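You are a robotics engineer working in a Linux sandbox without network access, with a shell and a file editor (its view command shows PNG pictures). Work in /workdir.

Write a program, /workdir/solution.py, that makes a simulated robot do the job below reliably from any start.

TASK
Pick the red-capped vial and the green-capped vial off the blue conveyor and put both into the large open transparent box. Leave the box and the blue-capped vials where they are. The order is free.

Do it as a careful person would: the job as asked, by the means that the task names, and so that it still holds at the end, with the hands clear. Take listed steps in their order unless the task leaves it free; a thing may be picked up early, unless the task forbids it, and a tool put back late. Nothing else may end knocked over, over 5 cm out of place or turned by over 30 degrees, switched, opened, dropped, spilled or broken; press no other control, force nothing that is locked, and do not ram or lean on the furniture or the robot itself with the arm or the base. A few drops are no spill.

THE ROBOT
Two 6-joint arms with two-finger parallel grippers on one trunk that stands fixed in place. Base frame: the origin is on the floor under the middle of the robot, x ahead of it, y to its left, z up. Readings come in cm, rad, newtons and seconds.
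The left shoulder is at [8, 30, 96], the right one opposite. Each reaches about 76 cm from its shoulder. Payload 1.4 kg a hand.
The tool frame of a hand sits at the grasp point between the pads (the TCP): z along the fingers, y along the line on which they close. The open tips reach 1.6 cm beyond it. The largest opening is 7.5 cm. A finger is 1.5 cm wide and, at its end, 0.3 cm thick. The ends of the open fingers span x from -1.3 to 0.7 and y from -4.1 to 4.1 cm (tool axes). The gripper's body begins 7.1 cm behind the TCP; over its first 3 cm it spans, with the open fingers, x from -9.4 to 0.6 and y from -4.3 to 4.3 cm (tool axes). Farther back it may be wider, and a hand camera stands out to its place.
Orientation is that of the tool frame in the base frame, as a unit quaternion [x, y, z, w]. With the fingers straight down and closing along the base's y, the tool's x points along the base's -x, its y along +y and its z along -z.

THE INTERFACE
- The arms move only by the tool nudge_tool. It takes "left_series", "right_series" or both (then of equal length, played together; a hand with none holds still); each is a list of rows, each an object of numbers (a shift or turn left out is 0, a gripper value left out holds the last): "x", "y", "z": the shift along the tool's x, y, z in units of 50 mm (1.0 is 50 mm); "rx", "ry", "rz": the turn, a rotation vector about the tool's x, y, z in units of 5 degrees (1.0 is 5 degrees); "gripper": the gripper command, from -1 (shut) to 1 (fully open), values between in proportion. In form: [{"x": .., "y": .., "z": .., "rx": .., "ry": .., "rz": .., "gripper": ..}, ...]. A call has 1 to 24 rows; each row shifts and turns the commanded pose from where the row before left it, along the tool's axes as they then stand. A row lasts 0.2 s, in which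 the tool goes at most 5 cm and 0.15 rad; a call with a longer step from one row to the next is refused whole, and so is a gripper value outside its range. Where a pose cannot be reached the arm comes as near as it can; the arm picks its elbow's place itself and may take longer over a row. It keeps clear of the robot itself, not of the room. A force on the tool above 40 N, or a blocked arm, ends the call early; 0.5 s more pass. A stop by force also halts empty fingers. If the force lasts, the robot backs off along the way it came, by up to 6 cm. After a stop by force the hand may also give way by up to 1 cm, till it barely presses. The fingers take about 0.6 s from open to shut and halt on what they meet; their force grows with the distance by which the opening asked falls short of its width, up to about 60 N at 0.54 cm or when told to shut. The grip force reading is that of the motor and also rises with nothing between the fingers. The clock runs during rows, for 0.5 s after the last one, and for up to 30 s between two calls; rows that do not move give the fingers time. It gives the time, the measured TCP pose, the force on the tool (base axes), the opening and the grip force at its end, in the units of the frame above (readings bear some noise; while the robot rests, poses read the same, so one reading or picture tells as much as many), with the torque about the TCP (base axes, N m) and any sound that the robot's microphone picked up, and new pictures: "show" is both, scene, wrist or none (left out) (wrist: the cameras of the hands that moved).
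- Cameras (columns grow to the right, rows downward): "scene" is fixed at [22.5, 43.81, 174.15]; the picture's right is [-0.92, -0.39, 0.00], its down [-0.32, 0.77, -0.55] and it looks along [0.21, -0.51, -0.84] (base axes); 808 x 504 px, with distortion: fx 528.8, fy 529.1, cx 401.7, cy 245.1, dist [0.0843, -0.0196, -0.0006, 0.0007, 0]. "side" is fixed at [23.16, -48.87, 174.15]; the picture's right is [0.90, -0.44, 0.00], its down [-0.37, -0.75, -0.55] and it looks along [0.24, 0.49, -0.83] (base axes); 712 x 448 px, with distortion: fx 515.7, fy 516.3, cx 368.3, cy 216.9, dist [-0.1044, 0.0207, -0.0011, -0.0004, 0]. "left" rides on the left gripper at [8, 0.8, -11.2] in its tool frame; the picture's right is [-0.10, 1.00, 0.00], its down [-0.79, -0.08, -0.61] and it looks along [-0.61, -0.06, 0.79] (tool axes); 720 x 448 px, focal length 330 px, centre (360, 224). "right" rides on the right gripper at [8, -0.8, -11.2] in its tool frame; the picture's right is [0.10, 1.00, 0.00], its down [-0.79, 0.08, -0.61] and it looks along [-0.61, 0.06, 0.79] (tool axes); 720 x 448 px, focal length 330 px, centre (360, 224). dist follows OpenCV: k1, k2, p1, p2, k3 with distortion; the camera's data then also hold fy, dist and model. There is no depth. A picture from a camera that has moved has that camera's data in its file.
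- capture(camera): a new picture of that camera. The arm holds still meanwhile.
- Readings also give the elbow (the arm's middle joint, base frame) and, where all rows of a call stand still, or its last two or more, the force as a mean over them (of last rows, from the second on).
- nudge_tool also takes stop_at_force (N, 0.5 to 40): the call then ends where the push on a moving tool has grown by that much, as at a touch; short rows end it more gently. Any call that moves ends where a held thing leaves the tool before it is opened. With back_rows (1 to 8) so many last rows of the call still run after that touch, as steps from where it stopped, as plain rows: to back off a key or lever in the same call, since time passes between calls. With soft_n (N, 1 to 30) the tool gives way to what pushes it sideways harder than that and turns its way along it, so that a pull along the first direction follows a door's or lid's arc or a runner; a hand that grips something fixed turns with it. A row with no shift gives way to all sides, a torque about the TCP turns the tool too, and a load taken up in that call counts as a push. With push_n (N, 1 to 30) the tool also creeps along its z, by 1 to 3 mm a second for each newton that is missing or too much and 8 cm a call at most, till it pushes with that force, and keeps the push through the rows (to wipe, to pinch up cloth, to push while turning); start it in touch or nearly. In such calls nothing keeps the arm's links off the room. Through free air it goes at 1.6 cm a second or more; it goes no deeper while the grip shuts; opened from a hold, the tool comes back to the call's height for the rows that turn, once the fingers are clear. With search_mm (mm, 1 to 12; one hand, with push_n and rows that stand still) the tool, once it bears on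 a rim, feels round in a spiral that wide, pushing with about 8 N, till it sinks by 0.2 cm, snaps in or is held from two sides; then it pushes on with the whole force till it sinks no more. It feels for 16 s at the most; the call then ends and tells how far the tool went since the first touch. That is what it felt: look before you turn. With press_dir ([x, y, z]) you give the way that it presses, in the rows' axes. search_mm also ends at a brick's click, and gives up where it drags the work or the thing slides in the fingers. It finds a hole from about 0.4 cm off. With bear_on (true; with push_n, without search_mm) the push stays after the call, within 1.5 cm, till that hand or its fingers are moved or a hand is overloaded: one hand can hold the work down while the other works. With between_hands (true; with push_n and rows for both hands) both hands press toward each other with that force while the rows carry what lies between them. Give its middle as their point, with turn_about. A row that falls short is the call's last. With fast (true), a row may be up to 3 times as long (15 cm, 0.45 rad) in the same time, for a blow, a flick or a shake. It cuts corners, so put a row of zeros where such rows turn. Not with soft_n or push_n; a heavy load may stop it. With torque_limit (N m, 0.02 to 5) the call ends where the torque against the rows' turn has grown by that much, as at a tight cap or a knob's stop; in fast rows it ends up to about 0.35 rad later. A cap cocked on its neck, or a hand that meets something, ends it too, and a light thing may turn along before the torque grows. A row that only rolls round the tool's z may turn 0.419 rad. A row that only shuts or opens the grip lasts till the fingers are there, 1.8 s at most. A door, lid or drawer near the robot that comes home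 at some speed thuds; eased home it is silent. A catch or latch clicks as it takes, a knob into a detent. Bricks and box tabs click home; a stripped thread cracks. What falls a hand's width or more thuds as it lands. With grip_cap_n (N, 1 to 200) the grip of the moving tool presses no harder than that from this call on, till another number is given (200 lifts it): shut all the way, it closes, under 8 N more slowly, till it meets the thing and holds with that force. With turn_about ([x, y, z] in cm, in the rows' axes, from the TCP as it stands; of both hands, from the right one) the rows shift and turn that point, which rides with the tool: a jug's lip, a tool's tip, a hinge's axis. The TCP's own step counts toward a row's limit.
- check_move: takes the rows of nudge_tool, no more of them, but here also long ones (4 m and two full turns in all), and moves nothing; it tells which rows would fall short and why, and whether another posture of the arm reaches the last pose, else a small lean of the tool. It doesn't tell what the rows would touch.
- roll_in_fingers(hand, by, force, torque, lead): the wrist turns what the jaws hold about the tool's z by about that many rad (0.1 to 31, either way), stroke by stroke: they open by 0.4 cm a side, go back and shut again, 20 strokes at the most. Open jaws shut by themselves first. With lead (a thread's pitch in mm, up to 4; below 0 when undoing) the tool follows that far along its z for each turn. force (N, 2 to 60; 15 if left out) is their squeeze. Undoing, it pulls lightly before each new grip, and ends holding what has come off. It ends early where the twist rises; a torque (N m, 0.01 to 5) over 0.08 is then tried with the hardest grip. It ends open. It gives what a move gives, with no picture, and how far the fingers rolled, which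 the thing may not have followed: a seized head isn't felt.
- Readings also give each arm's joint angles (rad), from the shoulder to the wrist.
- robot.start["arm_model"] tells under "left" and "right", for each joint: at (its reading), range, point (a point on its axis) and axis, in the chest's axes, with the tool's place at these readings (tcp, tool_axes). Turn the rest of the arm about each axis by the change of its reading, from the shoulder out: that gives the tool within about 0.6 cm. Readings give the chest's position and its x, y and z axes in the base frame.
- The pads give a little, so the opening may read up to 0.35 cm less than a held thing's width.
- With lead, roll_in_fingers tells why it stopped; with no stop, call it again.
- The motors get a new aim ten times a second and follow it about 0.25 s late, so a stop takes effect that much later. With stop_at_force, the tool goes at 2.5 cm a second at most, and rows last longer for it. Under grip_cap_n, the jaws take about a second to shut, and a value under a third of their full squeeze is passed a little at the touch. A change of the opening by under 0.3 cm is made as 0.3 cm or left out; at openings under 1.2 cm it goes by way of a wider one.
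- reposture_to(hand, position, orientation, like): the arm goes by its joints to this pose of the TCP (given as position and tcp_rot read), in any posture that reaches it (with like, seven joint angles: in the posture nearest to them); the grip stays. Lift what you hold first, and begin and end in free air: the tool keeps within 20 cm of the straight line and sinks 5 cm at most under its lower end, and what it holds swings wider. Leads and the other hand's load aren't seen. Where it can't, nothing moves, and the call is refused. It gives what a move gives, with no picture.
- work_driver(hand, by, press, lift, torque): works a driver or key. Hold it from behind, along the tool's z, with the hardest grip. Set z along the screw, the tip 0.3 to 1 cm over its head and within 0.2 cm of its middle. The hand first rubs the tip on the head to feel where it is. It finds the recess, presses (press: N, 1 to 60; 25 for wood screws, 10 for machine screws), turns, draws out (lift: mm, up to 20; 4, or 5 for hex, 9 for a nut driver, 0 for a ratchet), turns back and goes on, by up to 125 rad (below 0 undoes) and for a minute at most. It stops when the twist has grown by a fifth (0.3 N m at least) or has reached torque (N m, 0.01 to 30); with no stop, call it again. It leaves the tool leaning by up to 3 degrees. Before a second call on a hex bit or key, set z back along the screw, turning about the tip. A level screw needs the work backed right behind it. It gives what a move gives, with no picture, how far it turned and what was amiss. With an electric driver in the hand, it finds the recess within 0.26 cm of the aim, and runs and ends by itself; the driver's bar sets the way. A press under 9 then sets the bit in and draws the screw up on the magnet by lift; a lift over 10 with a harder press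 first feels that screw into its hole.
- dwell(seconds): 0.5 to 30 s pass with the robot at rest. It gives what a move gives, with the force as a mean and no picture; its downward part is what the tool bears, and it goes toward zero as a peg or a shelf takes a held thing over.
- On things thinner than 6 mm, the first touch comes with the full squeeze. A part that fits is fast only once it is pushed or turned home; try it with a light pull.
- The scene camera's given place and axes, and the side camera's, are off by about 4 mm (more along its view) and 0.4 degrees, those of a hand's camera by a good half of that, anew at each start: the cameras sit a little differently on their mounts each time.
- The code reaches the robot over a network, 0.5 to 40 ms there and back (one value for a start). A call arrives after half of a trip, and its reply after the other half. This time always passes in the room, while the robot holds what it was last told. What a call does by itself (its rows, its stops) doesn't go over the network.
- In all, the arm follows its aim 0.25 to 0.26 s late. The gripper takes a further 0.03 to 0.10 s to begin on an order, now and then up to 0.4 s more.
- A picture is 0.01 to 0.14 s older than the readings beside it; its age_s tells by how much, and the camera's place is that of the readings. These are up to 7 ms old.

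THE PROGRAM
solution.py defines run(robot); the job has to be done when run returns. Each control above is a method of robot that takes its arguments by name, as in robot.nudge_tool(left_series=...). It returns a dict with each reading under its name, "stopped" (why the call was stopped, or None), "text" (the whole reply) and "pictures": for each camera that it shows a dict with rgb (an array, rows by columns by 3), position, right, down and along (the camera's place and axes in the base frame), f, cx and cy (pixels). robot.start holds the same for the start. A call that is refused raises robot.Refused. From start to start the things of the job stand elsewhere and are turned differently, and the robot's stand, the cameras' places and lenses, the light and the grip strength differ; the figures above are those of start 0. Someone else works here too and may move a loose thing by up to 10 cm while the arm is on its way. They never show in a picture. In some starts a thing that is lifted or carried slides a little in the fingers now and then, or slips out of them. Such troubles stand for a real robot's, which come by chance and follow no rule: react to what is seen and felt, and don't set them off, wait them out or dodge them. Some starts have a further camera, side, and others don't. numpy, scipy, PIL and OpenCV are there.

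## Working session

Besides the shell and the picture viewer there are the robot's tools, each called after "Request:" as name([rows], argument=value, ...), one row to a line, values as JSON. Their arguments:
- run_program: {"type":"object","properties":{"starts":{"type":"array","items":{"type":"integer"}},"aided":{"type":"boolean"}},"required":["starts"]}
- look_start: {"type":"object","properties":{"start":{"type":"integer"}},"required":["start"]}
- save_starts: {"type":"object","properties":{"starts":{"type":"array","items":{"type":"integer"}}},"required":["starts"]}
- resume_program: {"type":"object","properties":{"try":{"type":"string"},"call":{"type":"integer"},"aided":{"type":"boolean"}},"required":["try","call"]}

Start 0 reads:
time_s: 0.0
left_position: [39.83, 29.95, 88.58]
left_tcp_rot: [0.005, 1.0, 0.003, 0.003]
left_force: [0.9, -0.6, 0.5]
left_ft_torque: [0.01, 0.01, 0.01]
left_width: 7.51
left_gripper_force: 0.1
left_joint angles: [0.005, 0.466, 0.0, 1.625, 1.045, 1.578, -0.005]
left_elbow: [19.89, 29.9, 119.59]
right_position: [39.69, -30.14, 88.45]
right_tcp_rot: [-0.001, 1.0, 0.001, -0.001]
right_force: [0.0, -0.9, 0.5]
right_ft_torque: [-0.05, -0.05, -0.02]
right_width: 7.51
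right_gripper_force: 0.1
right_joint angles: [-0.003, 0.468, 0.0, 1.628, 1.045, 1.569, -0.005]
right_elbow: [19.89, -30.11, 119.61]
chest position: [0.03, 0.02, 96.01]
chest axes: [[1.0, 0.0, 0.0], [0.0, 1.0, 0.0], [0.0, 0.0, 1.0]]
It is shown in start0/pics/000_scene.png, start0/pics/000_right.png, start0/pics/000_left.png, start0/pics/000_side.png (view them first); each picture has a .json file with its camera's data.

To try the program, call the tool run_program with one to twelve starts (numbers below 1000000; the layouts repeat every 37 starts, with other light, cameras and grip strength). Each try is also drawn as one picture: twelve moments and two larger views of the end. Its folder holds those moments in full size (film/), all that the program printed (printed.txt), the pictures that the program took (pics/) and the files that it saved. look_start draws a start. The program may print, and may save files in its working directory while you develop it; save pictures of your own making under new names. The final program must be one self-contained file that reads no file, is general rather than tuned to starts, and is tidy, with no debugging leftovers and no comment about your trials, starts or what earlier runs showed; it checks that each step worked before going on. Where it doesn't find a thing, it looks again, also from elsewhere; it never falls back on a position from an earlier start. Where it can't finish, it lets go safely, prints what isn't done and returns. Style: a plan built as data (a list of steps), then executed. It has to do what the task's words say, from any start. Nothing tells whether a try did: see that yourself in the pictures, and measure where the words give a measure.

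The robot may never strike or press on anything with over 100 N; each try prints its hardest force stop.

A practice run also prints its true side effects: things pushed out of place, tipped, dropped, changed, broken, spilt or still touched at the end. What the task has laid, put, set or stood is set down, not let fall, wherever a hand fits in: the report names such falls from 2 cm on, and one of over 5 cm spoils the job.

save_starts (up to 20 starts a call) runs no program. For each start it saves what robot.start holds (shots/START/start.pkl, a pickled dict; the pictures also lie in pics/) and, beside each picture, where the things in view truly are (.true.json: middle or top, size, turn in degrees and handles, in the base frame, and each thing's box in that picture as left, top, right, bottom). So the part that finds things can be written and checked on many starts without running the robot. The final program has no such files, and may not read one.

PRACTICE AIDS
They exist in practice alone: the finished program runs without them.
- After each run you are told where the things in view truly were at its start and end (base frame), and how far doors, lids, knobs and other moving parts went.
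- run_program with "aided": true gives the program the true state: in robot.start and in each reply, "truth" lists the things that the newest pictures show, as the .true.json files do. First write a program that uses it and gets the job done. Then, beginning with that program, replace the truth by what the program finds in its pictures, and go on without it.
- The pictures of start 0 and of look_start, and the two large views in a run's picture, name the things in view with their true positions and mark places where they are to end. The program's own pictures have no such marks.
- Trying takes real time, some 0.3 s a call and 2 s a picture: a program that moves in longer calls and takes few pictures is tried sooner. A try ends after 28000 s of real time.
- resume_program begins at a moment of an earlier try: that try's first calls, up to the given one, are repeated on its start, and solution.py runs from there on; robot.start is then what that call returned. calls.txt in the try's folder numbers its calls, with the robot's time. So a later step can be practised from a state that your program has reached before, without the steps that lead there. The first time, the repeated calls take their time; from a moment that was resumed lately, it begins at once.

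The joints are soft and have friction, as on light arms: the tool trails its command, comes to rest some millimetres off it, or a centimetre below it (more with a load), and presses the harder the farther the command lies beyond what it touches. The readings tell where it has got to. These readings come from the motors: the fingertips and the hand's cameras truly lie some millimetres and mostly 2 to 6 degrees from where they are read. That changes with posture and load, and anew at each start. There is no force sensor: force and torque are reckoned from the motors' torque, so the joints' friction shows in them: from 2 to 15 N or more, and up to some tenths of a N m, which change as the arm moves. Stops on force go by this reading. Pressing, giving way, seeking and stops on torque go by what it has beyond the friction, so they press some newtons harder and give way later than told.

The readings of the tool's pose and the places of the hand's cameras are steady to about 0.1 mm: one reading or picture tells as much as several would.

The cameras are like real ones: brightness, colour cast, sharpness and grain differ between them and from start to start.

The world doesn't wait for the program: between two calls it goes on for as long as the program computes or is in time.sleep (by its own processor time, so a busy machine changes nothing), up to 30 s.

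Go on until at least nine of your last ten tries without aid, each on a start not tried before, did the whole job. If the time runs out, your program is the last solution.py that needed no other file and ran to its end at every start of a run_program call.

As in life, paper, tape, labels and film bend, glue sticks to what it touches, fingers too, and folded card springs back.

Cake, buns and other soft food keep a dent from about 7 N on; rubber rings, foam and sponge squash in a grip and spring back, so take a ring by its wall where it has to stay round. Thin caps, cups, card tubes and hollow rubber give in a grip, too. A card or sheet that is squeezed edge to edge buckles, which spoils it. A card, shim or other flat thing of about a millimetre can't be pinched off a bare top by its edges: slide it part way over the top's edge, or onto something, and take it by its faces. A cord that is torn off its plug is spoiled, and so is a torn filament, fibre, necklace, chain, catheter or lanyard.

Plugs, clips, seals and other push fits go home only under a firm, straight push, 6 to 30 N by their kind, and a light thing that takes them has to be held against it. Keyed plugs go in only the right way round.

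```bash
cd /workdir; ls -laR . | head -60; cat start0/pics/*.json; nproc; python3 -V; python3 -c "import cv2, numpy, scipy; print(cv2.__version__, numpy.__version__, scipy.__version__)"
```

```text
.:
total 16
drwxr-xr-x  4 agent agent 4096 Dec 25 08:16 .
drwxr-xr-x 22 root  root  4096 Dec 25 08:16 ..
drwxr-xr-x  2 agent agent 4096 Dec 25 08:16 pics
drwxr-xr-x  3 agent agent 4096 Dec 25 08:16 start0

./pics:
total 8
drwxr-xr-x 2 agent agent 4096 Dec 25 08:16 .
drwxr-xr-x 4 agent agent 4096 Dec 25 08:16 ..

./start0:
total 12
drwxr-xr-x 3 agent agent 4096 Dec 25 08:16 .
drwxr-xr-x 4 agent agent 4096 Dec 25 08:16 ..
drwxr-xr-x 2 agent agent 4096 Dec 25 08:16 pics

./start0/pics:
total 1928
drwxr-xr-x 2 agent agent   4096 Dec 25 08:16 .
drwxr-xr-x 3 agent agent   4096 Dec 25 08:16 ..
-rw-r--r-- 1 agent agent    195 Jan  1  1970 000_left.json
-rw-r--r-- 1 agent agent 397468 Jan  1  1970 000_left.png
-rw-r--r-- 1 agent agent    195 Jan  1  1970 000_right.json
-rw-r--r-- 1 agent agent 468810 Jan  1  1970 000_right.png
-rw-r--r-- 1 agent agent    274 Jan  1  1970 000_scene.json
-rw-r--r-- 1 agent agent 631920 Jan  1  1970 000_scene.png
-rw-r--r-- 1 agent agent    276 Jan  1  1970 000_side.json
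-rw-r--r-- 1 agent agent 440814 Jan  1  1970 000_side.png
{"position": [32.0, 30.69, 99.69], "right": [0.1084, 0.9941, 0.0069], "down": [0.7828, -0.0897, 0.6158], "along": [0.6127, -0.0613, -0.7879], "f": 330.1, "cx": 360.0, "cy": 224.0, "age_s": 0.032}{"position": [31.68, -30.89, 99.71], "right": [-0.0996, 0.995, 0.0016], "down": [0.7879, 0.0779, 0.6108], "along": [0.6077, 0.0621, -0.7918], "f": 330.1, "cx": 360.0, "cy": 224.0, "age_s": 0.016}{"position": [22.5, 43.81, 174.15], "right": [-0.9215, -0.3885, 0.0], "down": [-0.3247, 0.7701, -0.5491], "along": [0.2133, -0.506, -0.8358], "f": 528.8, "cx": 401.7, "cy": 245.1, "fy": 529.1, "dist": [0.0843, -0.0196, -0.0006, 0.0007, 0], "model": "radial", "age_s": 0.068}{"position": [23.16, -48.87, 174.15], "right": [0.8967, -0.4426, 0.0], "down": [-0.3692, -0.748, -0.5515], "along": [0.2441, 0.4946, -0.8342], "f": 515.7, "cx": 368.3, "cy": 216.9, "fy": 516.3, "dist": [-0.1044, 0.0207, -0.0011, -0.0004, 0], "model": "radial", "age_s": 0.096}2
Python 3.13.15
4.12.0 2.3.5 1.16.1
```

View /workdir/start0/pics/000_scene.png

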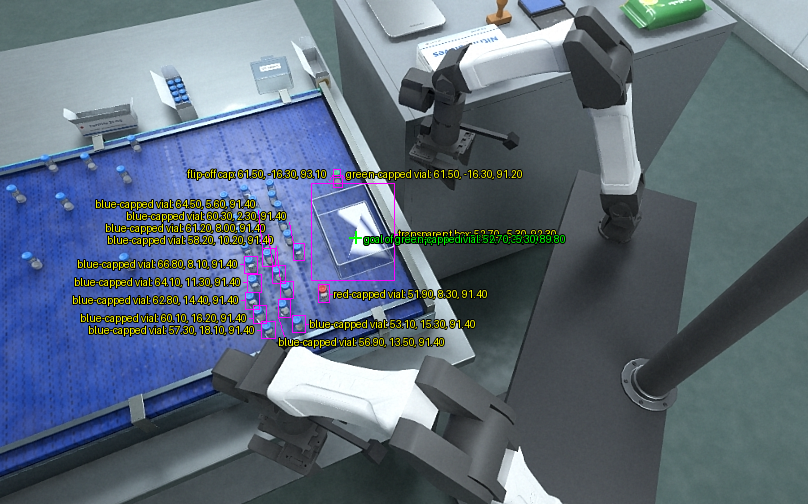

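View /workdir/start0/pics/000_side.png

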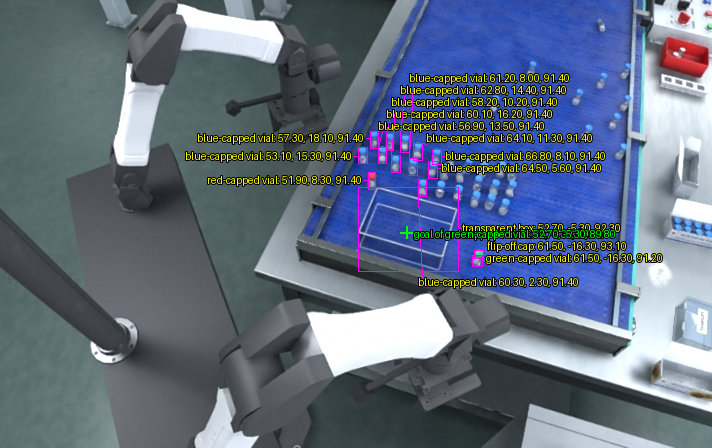

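View /workdir/start0/pics/000_left.png

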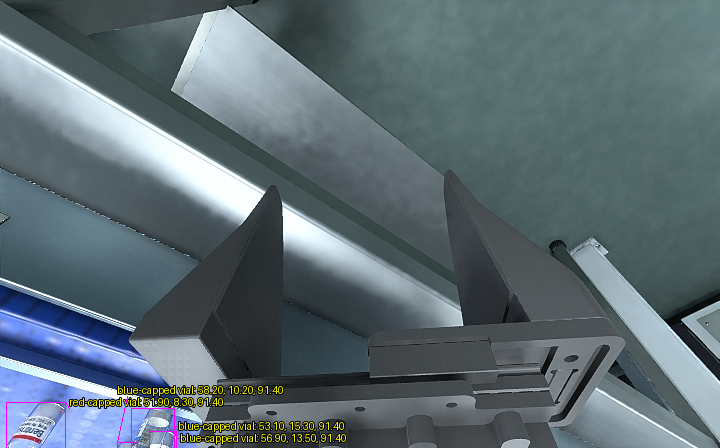

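View /workdir/start0/pics/000_right.png

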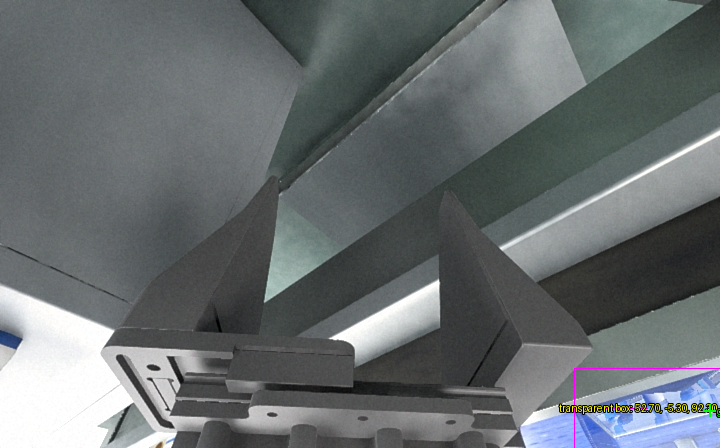

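Request:
save_starts(starts=[0,1,2,3,4,5,6,7,8,9,10,11,12,13,14,15,16,17,18,19])

```text
shots/0: start.pkl, pics/000_scene.true.json, pics/000_right.true.json, pics/000_left.true.json, pics/000_side.true.json
shots/1: start.pkl, pics/000_scene.true.json, pics/000_right.true.json, pics/000_left.true.json, pics/000_side.true.json
shots/2: start.pkl, pics/000_scene.true.json, pics/000_right.true.json, pics/000_left.true.json, pics/000_side.true.json
shots/3: start.pkl, pics/000_scene.true.json, pics/000_right.true.json, pics/000_left.true.json, pics/000_side.true.json
shots/4: start.pkl, pics/000_scene.true.json, pics/000_right.true.json, pics/000_left.true.json, pics/000_side.true.json
shots/5: start.pkl, pics/000_scene.true.json, pics/000_right.true.json, pics/000_left.true.json, pics/000_side.true.json
shots/6: start.pkl, pics/000_scene.true.json, pics/000_right.true.json, pics/000_left.true.json, pics/000_side.true.json
shots/7: start.pkl, pics/000_scene.true.json, pics/000_right.true.json, pics/000_left.true.json, pics/000_side.true.json
shots/8: start.pkl, pics/000_scene.true.json, pics/000_right.true.json, pics/000_left.true.json, pics/000_side.true.json
shots/9: start.pkl, pics/000_scene.true.json, pics/000_right.true.json, pics/000_left.true.json, pics/000_side.true.json
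shots/10: start.pkl, pics/000_scene.true.json, pics/000_right.true.json, pics/000_left.true.json, pics/000_side.true.json
shots/11: start.pkl, pics/000_scene.true.json, pics/000_right.true.json, pics/000_left.true.json, pics/000_side.true.json
shots/12: start.pkl, pics/000_scene.true.json, pics/000_right.true.json, pics/000_left.true.json, pics/000_side.true.json
shots/13: start.pkl, pics/000_scene.true.json, pics/000_right.true.json, pics/000_left.true.json, pics/000_side.true.json
shots/14: start.pkl, pics/000_scene.true.json, pics/000_right.true.json, pics/000_left.true.json, pics/000_side.true.json
shots/15: start.pkl, pics/000_scene.true.json, pics/000_right.true.json, pics/000_left.true.json, pics/000_side.true.json
shots/16: start.pkl, pics/000_scene.true.json, pics/000_right.true.json, pics/000_left.true.json, pics/000_side.true.json
shots/17: start.pkl, pics/000_scene.true.json, pics/000_right.true.json, pics/000_left.true.json, pics/000_side.true.json
shots/18: start.pkl, pics/000_scene.true.json, pics/000_right.true.json, pics/000_left.true.json, pics/000_side.true.json
shots/19: start.pkl, pics/000_scene.true.json, pics/000_right.true.json, pics/000_left.true.json, pics/000_side.true.json
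```

```bash
cd /workdir; ls -R shots/0 shots/1; cat shots/0/pics/000_scene.true.json; echo; python3 -c "
import pickle
s=pickle.load(open('shots/0/start.pkl','rb'))
for k,v in s.items():
    if k=='pictures':
        for c,p in v.items(): print(c,{a:(b if a!='rgb' else b.shape) for a,b in p.items()})
    else: print(k,':',v)
"
```

```text
shots/0:
pics
start.pkl

shots/0/pics:
000_left.json
000_left.png
000_left.true.json
000_right.json
000_right.png
000_right.true.json
000_scene.json
000_scene.png
000_scene.true.json
000_side.json
000_side.png
000_side.true.json

shots/1:
pics
start.pkl

shots/1/pics:
000_left.json
000_left.png
000_left.true.json
000_right.json
000_right.png
000_right.true.json
000_scene.json
000_scene.png
000_scene.true.json
000_side.json
000_side.png
000_side.true.json
{"time_s": 0.0, "things": [{"name": "red-capped vial", "centre": [51.9, 8.3, 91.4], "size": [1.6, 1.6, 3.8], "yaw": -114.0, "tilt": 0, "foot_top_z": [89.5, 93.3], "box": [318, 284, 329, 302]}, {"name": "transparent box", "top": [52.7, -5.3, 89.8], "size": [15.0, 10.0], "yaw": 135.0}, {"name": "green-capped vial", "centre": [61.5, -16.3, 91.2], "size": [1.6, 1.6, 3.4], "yaw": 45.0, "tilt": 0, "foot_top_z": [89.5, 92.9], "box": [333, 175, 342, 187]}, {"name": "blue-capped vial", "centre": [53.1, 15.3, 91.4], "size": [1.6, 1.6, 3.8], "yaw": -10.0, "tilt": 0, "foot_top_z": [89.5, 93.3], "box": [292, 315, 305, 332]}, {"name": "blue-capped vial", "centre": [57.3, 18.1, 91.4], "size": [1.6, 1.6, 3.8], "yaw": -109.0, "tilt": 0, "foot_top_z": [89.5, 93.3], "box": [261, 321, 275, 338]}, {"name": "blue-capped vial", "centre": [56.9, 13.5, 91.4], "size": [1.6, 1.6, 3.8], "yaw": 130.0, "tilt": 0, "foot_top_z": [89.5, 93.3], "box": [278, 299, 290, 317]}, {"name": "blue-capped vial", "centre": [60.1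, 16.2, 91.4], "size": [1.6, 1.6, 3.8], "yaw": -13.0, "tilt": 0, "foot_top_z": [89.5, 93.3], "box": [253, 305, 266, 323]}, {"name": "flip-off cap", "centre": [61.5, -16.3, 93.1], "size": [1.5, 1.5, 0.4], "yaw": 45.0, "tilt": 0, "foot_top_z": [92.9, 93.3], "box": [333, 169, 340, 177]}, {"name": "blue-capped vial", "centre": [58.2, 10.2, 91.4], "size": [1.6, 1.6, 3.8], "yaw": 64.0, "tilt": 0, "foot_top_z": [89.5, 93.3], "box": [280, 281, 293, 298]}, {"name": "blue-capped vial", "centre": [62.8, 14.4, 91.4], "size": [1.6, 1.6, 3.8], "yaw": 179.0, "tilt": 0, "foot_top_z": [89.5, 93.3], "box": [245, 292, 259, 309]}, {"name": "transparent box", "centre": [52.7, -5.3, 92.3], "size": [16.0, 11.0, 5.5], "yaw": 135.0, "tilt": 0, "foot_top_z": [89.5, 95.0], "box": [311, 183, 394, 280]}, {"name": "blue-capped vial", "centre": [61.2, 8.0, 91.4], "size": [1.6, 1.6, 3.8], "yaw": -64.0, "tilt": 0, "foot_top_z": [89.5, 93.3], "box": [272, 265, 285, 283]}, {"name": "blue-capped vial", "centre": [64.1, 11.3, 91.4], "size": [1.6, 1.6, 3.8], "yaw": -147.0, "tilt": 0, "foot_top_z": [89.5, 93.3], "box": [247, 274, 261, 292]}, {"name": "blue-capped vial", "centre": [60.3, 2.3, 91.4], "size": [1.6, 1.6, 3.8], "yaw": -149.0, "tilt": 0, "foot_top_z": [89.5, 93.3], "box": [293, 243, 304, 260]}, {"name": "blue-capped vial", "centre": [64.5, 5.6, 91.4], "size": [1.6, 1.6, 3.8], "yaw": 78.0, "tilt": 0, "foot_top_z": [89.5, 93.3], "box": [262, 248, 275, 266]}, {"name": "blue-capped vial", "centre": [66.8, 8.1, 91.4], "size": [1.6, 1.6, 3.8], "yaw": -127.0, "tilt": 0, "foot_top_z": [89.5, 93.3], "box": [244, 256, 257, 273]}]}
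stopped : None
text : time_s: 0.0
left_position: [39.83, 29.95, 88.58]
left_tcp_rot: [0.005, 1.0, 0.003, 0.003]
left_force: [0.9, -0.6, 0.5]
left_ft_torque: [0.01, 0.01, 0.01]
left_width: 7.51
left_gripper_force: 0.1
left_joint angles: [0.005, 0.466, 0.0, 1.625, 1.045, 1.578, -0.005]
left_elbow: [19.89, 29.9, 119.59]
right_position: [39.69, -30.14, 88.45]
right_tcp_rot: [-0.001, 1.0, 0.001, -0.001]
right_force: [0.0, -0.9, 0.5]
right_ft_torque: [-0.05, -0.05, -0.02]
right_width: 7.51
right_gripper_force: 0.1
right_joint angles: [-0.003, 0.468, 0.0, 1.628, 1.045, 1.569, -0.005]
right_elbow: [19.89, -30.11, 119.61]
chest position: [0.03, 0.02, 96.01]
chest axes: [[1.0, 0.0, 0.0], [0.0, 1.0, 0.0], [0.0, 0.0, 1.0]]
time_s : 0.0
left_position : [39.83, 29.95, 88.58]
left_tcp_rot : [0.005, 1.0, 0.003, 0.003]
left_force : [0.9, -0.6, 0.5]
left_ft_torque : [0.01, 0.01, 0.01]
left_width : 7.51
left_gripper_force : 0.1
left_joint angles : [0.005, 0.466, 0.0, 1.625, 1.045, 1.578, -0.005]
left_elbow : [19.89, 29.9, 119.59]
right_position : [39.69, -30.14, 88.45]
right_tcp_rot : [-0.001, 1.0, 0.001, -0.001]
right_force : [0.0, -0.9, 0.5]
right_ft_torque : [-0.05, -0.05, -0.02]
right_width : 7.51
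right_gripper_force : 0.1
right_joint angles : [-0.003, 0.468, 0.0, 1.628, 1.045, 1.569, -0.005]
right_elbow : [19.89, -30.11, 119.61]
chest position : [0.03, 0.02, 96.01]
chest axes : [[1.0, 0.0, 0.0], [0.0, 1.0, 0.0], [0.0, 0.0, 1.0]]
scene {'position': array([ 22.5 ,  43.81, 174.15]), 'right': array([-0.9215, -0.3885,  0.    ]), 'down': array([-0.3247,  0.7701, -0.5491]), 'along': array([ 0.2133, -0.506 , -0.8358]), 'f': 528.8, 'cx': 401.7, 'cy': 245.1, 'fy': 529.1, 'dist': array([ 0.0843, -0.0196, -0.0006,  0.0007,  0.    ]), 'model': 'radial', 'age_s': 0.068, 'rgb': (504, 808, 3)}
right {'position': array([ 31.68, -30.89,  99.71]), 'right': array([-0.0996,  0.995 ,  0.0016]), 'down': array([0.7879, 0.0779, 0.6108]), 'along': array([ 0.6077,  0.0621, -0.7918]), 'f': 330.1, 'cx': 360.0, 'cy': 224.0, 'age_s': 0.016, 'rgb': (448, 720, 3)}
left {'position': array([32.  , 30.69, 99.69]), 'right': array([0.1084, 0.9941, 0.0069]), 'down': array([ 0.7828, -0.0897,  0.6158]), 'along': array([ 0.6127, -0.0613, -0.7879]), 'f': 330.1, 'cx': 360.0, 'cy': 224.0, 'age_s': 0.032, 'rgb': (448, 720, 3)}
side {'position': array([ 23.16, -48.87, 174.15]), 'right': array([ 0.8967, -0.4426,  0.    ]), 'down': array([-0.3692, -0.748 , -0.5515]), 'along': array([ 0.2441,  0.4946, -0.8342]), 'f': 515.7, 'cx': 368.3, 'cy': 216.9, 'fy': 516.3, 'dist': array([-0.1044,  0.0207, -0.0011, -0.0004,  0.    ]), 'model': 'radial', 'age_s': 0.096, 'rgb': (448, 712, 3)}
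arm_model : {'left': {'at': [0.00559, 0.46583, 0.0, 1.62525, 1.04475, 1.57813, -0.00559], 'range': [[-2.58309, 3.01942], [-1.53589, 2.05949], [0.0, 0.0], [0.03491, 3.05433], [-1.53589, 1.53589], [0.03491, 3.10669], [-2.05949, 2.05949]], 'point': [[6.0, 30.0, -4.09], [8.0, 29.99, 0.0], [8.0, 29.99, 0.0], [19.86, 29.92, 23.59], [44.1, 29.78, 16.61], [48.09, 29.76, 9.24], [44.16, 29.81, 5.68]], 'axis': [[0.0, 0.0, -1.0], [0.0056, 1.0, 0.0], [0.0, 0.0, 0.0], [0.0056, 1.0, 0.0], [0.0056, 1.0, 0.0], [1.0, -0.0056, 0.0057], [-0.0058, -0.0073, 1.0]], 'slides': [False, False, False, False, False, False, False], 'tcp': [39.84, 29.96, -7.44], 'tool_axes': [[-0.9999, 0.0112, -0.0057], [0.0112, 0.9999, 0.0074], [0.0058, 0.0073, -1.0]]}, 'right': {'at': [-0.00419, 0.46757, 0.0, 1.62874, 1.04632, 1.56905, -0.00611], 'range': [[-2.58309, 3.01942], [-1.53589, 2.05949], [0.0, 0.0], [0.03491, 3.05433], [-1.53589, 1.53589], [0.03491, 3.10669], [-2.05949, 2.05949]], 'point': [[6.0, -30.0, -4.09], [8.0, -30.01, 0.0], [8.0, -30.01, 0.0], [19.9, -30.06, 23.57], [44.1, -30.16, 16.47], [48.05, -30.17, 9.06], [44.09, -30.15, 5.54]], 'axis': [[0.0, 0.0, 1.0], [0.0041, 1.0, 0.0], [0.0, 0.0, 0.0], [0.0041, 1.0, 0.0], [0.0041, 1.0, 0.0], [-1.0, 0.0041, 0.001], [-0.001, 0.0017, -1.0]], 'slides': [False, False, False, False, False, False, False], 'tcp': [39.68, -30.14, -7.56], 'tool_axes': [[-1.0, -0.002, 0.001], [-0.0019, 1.0, 0.0017], [-0.001, 0.0017, -1.0]]}}
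```

Request:
save_starts(starts=[20,21,22,23,24,25,26,27,28,29,30,31,32,33,34,35,36])

```text
shots/20: start.pkl, pics/000_scene.true.json, pics/000_right.true.json, pics/000_left.true.json, pics/000_side.true.json
shots/21: start.pkl, pics/000_scene.true.json, pics/000_right.true.json, pics/000_left.true.json, pics/000_side.true.json
shots/22: start.pkl, pics/000_scene.true.json, pics/000_right.true.json, pics/000_left.true.json, pics/000_side.true.json
shots/23: start.pkl, pics/000_scene.true.json, pics/000_right.true.json, pics/000_left.true.json, pics/000_side.true.json
shots/24: start.pkl, pics/000_scene.true.json, pics/000_right.true.json, pics/000_left.true.json, pics/000_side.true.json
shots/25: start.pkl, pics/000_scene.true.json, pics/000_right.true.json, pics/000_left.true.json, pics/000_side.true.json
shots/26: start.pkl, pics/000_scene.true.json, pics/000_right.true.json, pics/000_left.true.json, pics/000_side.true.json
shots/27: start.pkl, pics/000_scene.true.json, pics/000_right.true.json, pics/000_left.true.json, pics/000_side.true.json
shots/28: start.pkl, pics/000_scene.true.json, pics/000_right.true.json, pics/000_left.true.json, pics/000_side.true.json
shots/29: start.pkl, pics/000_scene.true.json, pics/000_right.true.json, pics/000_left.true.json, pics/000_side.true.json
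shots/30: start.pkl, pics/000_scene.true.json, pics/000_right.true.json, pics/000_left.true.json, pics/000_side.true.json
shots/31: start.pkl, pics/000_scene.true.json, pics/000_right.true.json, pics/000_left.true.json, pics/000_side.true.json
shots/32: start.pkl, pics/000_scene.true.json, pics/000_right.true.json, pics/000_left.true.json, pics/000_side.true.json
shots/33: start.pkl, pics/000_scene.true.json, pics/000_right.true.json, pics/000_left.true.json, pics/000_side.true.json
shots/34: start.pkl, pics/000_scene.true.json, pics/000_right.true.json, pics/000_left.true.json, pics/000_side.true.json
shots/35: start.pkl, pics/000_scene.true.json, pics/000_right.true.json, pics/000_left.true.json, pics/000_side.true.json
shots/36: start.pkl, pics/000_scene.true.json, pics/000_right.true.json, pics/000_left.true.json, pics/000_side.true.json
```

```bash
cd /workdir; cat > summ.py <<'E'
import pickle,json,glob,os,sys
import numpy as np
for n in sorted(int(d) for d in os.listdir('shots')):
    s=pickle.load(open(f'shots/{n}/start.pkl','rb'))
    th={}
    for f in glob.glob(f'shots/{n}/pics/*.true.json'):
        for t in json.load(open(f))['things']:
            if 'centre' in t: th[(t['name'],tuple(t['centre']))]=t
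    T=list(th.values())
    blues=np.array([t['centre'] for t in T if t['name'].startswith('blue')])
    out=f"{n:2d} {'side' if 'side' in s['pictures'] else '    '} "
    for nm in ['red','green','transparent']:
        for t in T:
            if t['name'].startswith(nm):
                d=np.linalg.norm(blues[:,:2]-np.array(t['centre'][:2]),axis=1).min()
                out+=f" {nm[:3]} {t['centre']} d={d:.1f}"
                if nm=='transparent': out+=f" yaw {t['yaw']} {t['size']}"
    print(out, set(t['name'] for t in T)-{'red-capped vial','green-capped vial','blue-capped vial','transparent box','flip-off cap'}, s['left_position'], s['chest position'])
E
python3 summ.py
```

```text
 0 side  red [51.9, 8.3, 91.4] d=6.6 gre [61.5, -16.3, 91.2] d=18.6 tra [52.7, -5.3, 92.3] d=10.7 yaw 135.0 [16.0, 11.0, 5.5] set() [39.83, 29.95, 88.58] [0.03, 0.02, 96.01]
 1 side  red [61.9, 2.3, 91.4] d=8.2 gre [72.1, -19.8, 91.2] d=16.8 tra [67.0, -10.0, 92.3] d=9.6 yaw 132.0 [16.0, 11.0, 5.5] {'box of nitrile gloves'} [39.62, 30.29, 88.75] [-0.01, -0.0, 95.99]
 2 side  red [53.1, 6.0, 91.4] d=11.7 gre [68.6, -16.3, 91.2] d=18.6 tra [59.8, -5.3, 92.3] d=10.7 yaw 135.0 [16.0, 11.0, 5.5] {'box of nitrile gloves'} [39.66, 29.98, 88.57] [0.01, -0.01, 96.0]
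 3 side  red [55.2, 15.8, 91.4] d=5.0 gre [68.6, -16.3, 91.2] d=18.6 tra [59.6, -4.0, 92.3] d=9.9 yaw 124.0 [16.0, 11.0, 5.5] {'box of nitrile gloves'} [39.63, 29.73, 88.69] [-0.0, 0.01, 96.01]
 4 side  red [54.6, 2.7, 91.4] d=7.8 gre [68.6, -23.3, 91.2] d=13.3 tra [59.8, -12.4, 92.3] d=10.7 yaw 135.0 [16.0, 11.0, 5.5] set() [39.87, 30.3, 88.52] [-0.01, 0.01, 96.01]
 5 side  red [45.9, 5.2, 91.4] d=12.4 gre [61.5, -16.3, 91.2] d=18.6 tra [54.9, -7.6, 92.3] d=11.3 yaw -44.0 [16.0, 11.0, 5.5] set() [39.7, 30.11, 88.63] [0.01, -0.01, 95.99]
 6 side  red [47.2, 2.6, 91.4] d=18.2 gre [68.6, -16.3, 91.2] d=18.6 tra [56.2, -3.2, 92.3] d=12.4 yaw -48.0 [16.0, 11.0, 5.5] {'box of nitrile gloves'} [39.71, 30.08, 88.49] [0.0, -0.01, 96.0]
 7 side  red [59.6, 10.5, 91.4] d=4.8 gre [68.6, -16.3, 91.2] d=18.6 tra [58.5, -4.4, 92.3] d=11.1 yaw -46.0 [16.0, 11.0, 5.5] {'box of nitrile gloves'} [39.27, 29.98, 88.68] [0.01, -0.0, 96.01]
 8 side  red [57.3, 12.7, 91.4] d=3.9 gre [68.6, -16.3, 91.2] d=18.6 tra [59.8, -5.3, 92.3] d=10.7 yaw 135.0 [16.0, 11.0, 5.5] {'box of nitrile gloves'} [39.89, 29.9, 88.49] [0.01, 0.01, 95.99]
 9 side  red [46.4, 13.9, 91.4] d=16.2 gre [68.6, -9.2, 91.2] d=18.6 tra [58.7, 4.7, 92.3] d=9.8 yaw 127.0 [16.0, 11.0, 5.5] {'box of nitrile gloves'} [39.71, 29.95, 88.74] [-0.01, 0.0, 95.99]
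10 side  red [54.2, 9.4, 91.4] d=8.4 gre [68.6, -16.3, 91.2] d=18.6 tra [59.8, -5.3, 92.3] d=10.7 yaw 135.0 [16.0, 11.0, 5.5] {'box of nitrile gloves'} [39.92, 29.86, 88.6] [-0.01, -0.0, 96.0]
11 side  red [51.5, 13.9, 91.4] d=12.1 gre [68.6, -9.2, 91.2] d=18.6 tra [59.8, 1.8, 92.3] d=10.7 yaw 135.0 [16.0, 11.0, 5.5] {'box of nitrile gloves'} [39.82, 30.26, 88.52] [0.01, -0.0, 96.0]
12 side  red [52.4, 10.1, 91.4] d=9.7 gre [65.1, -12.7, 91.2] d=18.6 tra [56.2, -1.8, 92.3] d=10.8 yaw 135.0 [16.0, 11.0, 5.5] {'box of nitrile gloves'} [39.93, 30.21, 88.63] [0.02, 0.01, 96.0]
13 side  red [46.6, 1.9, 91.4] d=19.1 gre [68.6, -16.3, 91.2] d=18.6 tra [59.8, -5.3, 92.3] d=10.7 yaw 135.0 [16.0, 11.0, 5.5] {'box of nitrile gloves'} [39.53, 29.95, 88.72] [0.0, 0.02, 95.98]
14 side  red [46.1, 0.1, 91.4] d=20.7 gre [68.6, -16.3, 91.2] d=18.6 tra [59.8, -5.3, 92.3] d=10.7 yaw 135.0 [16.0, 11.0, 5.5] {'box of nitrile gloves'} [39.84, 29.73, 88.46] [-0.01, 0.01, 96.01]
15 side  red [65.2, 9.3, 91.4] d=5.8 gre [72.1, -12.7, 91.2] d=18.6 tra [65.8, -2.8, 92.3] d=10.1 yaw -47.0 [16.0, 11.0, 5.5] {'box of nitrile gloves'} [39.78, 29.98, 88.58] [-0.0, 0.0, 96.0]
16 side  red [47.9, -1.3, 91.4] d=19.7 gre [68.6, -16.3, 91.2] d=18.6 tra [62.5, -6.4, 92.3] d=9.9 yaw 128.0 [16.0, 11.0, 5.5] {'box of nitrile gloves'} [39.78, 30.29, 88.6] [0.01, 0.02, 96.0]
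17 side  red [49.8, 11.3, 91.4] d=10.2 gre [65.1, -12.7, 91.2] d=18.6 tra [56.1, 0.3, 92.3] d=9.5 yaw 133.0 [16.0, 11.0, 5.5] {'box of nitrile gloves'} [39.86, 29.97, 88.62] [0.01, 0.01, 95.98]
18 side  red [52.5, 10.0, 91.4] d=14.5 gre [68.6, -9.2, 91.2] d=18.6 tra [61.9, 2.3, 92.3] d=8.9 yaw -46.0 [16.0, 11.0, 5.5] {'box of nitrile gloves'} [39.67, 30.07, 88.69] [0.01, 0.0, 96.0]
19 side  red [45.9, 5.9, 91.4] d=17.1 gre [68.6, -16.3, 91.2] d=18.6 tra [61.9, -5.7, 92.3] d=9.7 yaw 140.0 [16.0, 11.0, 5.5] {'box of nitrile gloves'} [39.88, 29.96, 88.55] [0.02, -0.0, 96.0]
20 side  red [43.4, 11.3, 91.4] d=10.5 gre [61.5, -16.3, 91.2] d=18.6 tra [55.4, -6.4, 92.3] d=10.0 yaw -54.0 [16.0, 11.0, 5.5] set() [39.92, 30.27, 88.51] [-0.0, 0.01, 96.01]
21 side  red [56.4, 3.7, 91.4] d=10.8 gre [72.1, -19.8, 91.2] d=16.8 tra [65.0, -11.2, 92.3] d=11.6 yaw -38.0 [16.0, 11.0, 5.5] {'box of nitrile gloves'} [39.61, 30.3, 88.81] [-0.0, 0.01, 95.99]
22 side  red [40.8, 33.7, 91.4] d=18.6 gre [65.0, 37.0, 91.2] d=13.3 tra [51.0, 38.5, 92.3] d=10.7 yaw 180.0 [16.0, 11.0, 5.5] set() [38.84, 22.36, 88.62] [0.01, -0.01, 96.0]
23 side  red [49.9, 3.9, 91.4] d=14.0 gre [65.1, -12.7, 91.2] d=18.6 tra [58.7, -3.3, 92.3] d=10.5 yaw -43.0 [16.0, 11.0, 5.5] {'box of nitrile gloves'} [39.71, 29.76, 88.44] [0.0, -0.0, 96.0]
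24 side  red [46.7, 8.0, 91.4] d=14.7 gre [65.1, -12.7, 91.2] d=18.6 tra [54.3, -0.7, 92.3] d=11.6 yaw -41.0 [16.0, 11.0, 5.5] {'box of nitrile gloves'} [39.95, 29.98, 88.51] [-0.0, -0.0, 96.02]
25 side  red [50.4, 0.5, 91.4] d=17.0 gre [68.6, -16.3, 91.2] d=18.6 tra [59.8, -5.3, 92.3] d=10.7 yaw 135.0 [16.0, 11.0, 5.5] {'box of nitrile gloves'} [39.8, 30.29, 88.54] [-0.01, -0.02, 96.01]
26 side  red [53.2, 8.1, 91.4] d=10.0 gre [68.6, -16.3, 91.2] d=18.6 tra [59.0, -3.1, 92.3] d=9.9 yaw -34.0 [16.0, 11.0, 5.5] {'box of nitrile gloves'} [39.89, 30.14, 88.56] [0.02, -0.0, 96.0]
27 side  red [53.7, 9.5, 91.4] d=4.6 gre [61.5, -16.3, 91.2] d=18.6 tra [49.6, -2.2, 92.3] d=11.6 yaw -48.0 [16.0, 11.0, 5.5] set() [39.74, 30.01, 88.54] [-0.02, -0.0, 96.01]
28 side  red [57.3, 11.3, 91.4] d=4.9 gre [68.6, -16.3, 91.2] d=18.6 tra [60.8, -6.4, 92.3] d=10.9 yaw -38.0 [16.0, 11.0, 5.5] {'box of nitrile gloves'} [39.82, 30.14, 88.5] [0.0, -0.01, 96.0]
29 side  red [55.2, 7.3, 91.4] d=9.4 gre [68.6, -16.3, 91.2] d=18.6 tra [59.8, -5.3, 92.3] d=10.7 yaw 135.0 [16.0, 11.0, 5.5] {'box of nitrile gloves'} [39.81, 29.99, 88.62] [-0.01, 0.01, 96.01]
30 side  red [60.1, 5.5, 91.4] d=7.2 gre [72.1, -19.8, 91.2] d=16.8 tra [63.3, -8.8, 92.3] d=10.7 yaw 135.0 [16.0, 11.0, 5.5] {'box of nitrile gloves'} [39.72, 30.21, 88.6] [0.0, 0.01, 95.99]
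31 side  red [58.3, 10.0, 91.4] d=5.6 gre [68.6, -16.3, 91.2] d=18.6 tra [59.8, -5.3, 92.3] d=10.7 yaw 135.0 [16.0, 11.0, 5.5] {'box of nitrile gloves'} [39.91, 30.03, 88.4] [0.0, -0.0, 96.0]
32 side  red [60.7, 3.2, 91.4] d=8.8 gre [72.1, -19.8, 91.2] d=16.8 tra [63.3, -8.8, 92.3] d=10.7 yaw 135.0 [16.0, 11.0, 5.5] {'box of nitrile gloves'} [39.8, 30.28, 88.56] [0.0, -0.02, 96.01]
33 side  red [45.7, 3.1, 91.4] d=18.3 gre [65.1, -12.7, 91.2] d=18.6 tra [59.0, -2.1, 92.3] d=9.3 yaw 139.0 [16.0, 11.0, 5.5] {'box of nitrile gloves'} [39.71, 30.07, 88.63] [0.0, 0.01, 96.0]
34 side  red [51.4, 11.8, 91.4] d=8.8 gre [65.1, -12.7, 91.2] d=18.6 tra [54.9, 0.4, 92.3] d=10.5 yaw -47.0 [16.0, 11.0, 5.5] {'box of nitrile gloves'} [39.85, 30.04, 88.68] [0.01, -0.01, 96.01]
35 side  red [50.9, 11.5, 91.4] d=14.3 gre [68.6, -9.2, 91.2] d=18.6 tra [60.5, 2.8, 92.3] d=9.5 yaw -34.0 [16.0, 11.0, 5.5] {'box of nitrile gloves'} [39.63, 30.16, 88.58] [0.0, -0.01, 96.0]
36 side  red [50.8, 5.7, 91.4] d=18.4 gre [72.1, -12.7, 91.2] d=18.6 tra [63.3, -1.8, 92.3] d=10.8 yaw 135.0 [16.0, 11.0, 5.5] {'box of nitrile gloves'} [39.74, 29.98, 88.59] [-0.0, -0.0, 95.99]
```

```bash
cd /workdir; cat > mont.py <<'E'
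import pickle,sys,cv2,numpy as np
def load(n): return pickle.load(open(f'shots/{n}/start.pkl','rb'))
ns=[int(a) for a in sys.argv[3:]]
cam=sys.argv[1]
ims=[]
for n in ns:
    s=load(n); im=s['pictures'][cam]['rgb'][:,:,::-1].copy()
    im=cv2.resize(im,(808,504)); cv2.putText(im,str(n),(10,30),0,1,(0,255,255),2); ims.append(im)
while len(ims)%2: ims.append(ims[0]*0)
cv2.imwrite(sys.argv[2],np.vstack([np.hstack(ims[i:i+2]) for i in range(0,len(ims),2)]))
E
mkdir -p v; python3 mont.py scene v/a.png 0 1 22 9 15 20; python3 mont.py side v/b.png 0 1 22 9 15 20
```

```text
(no output)
```

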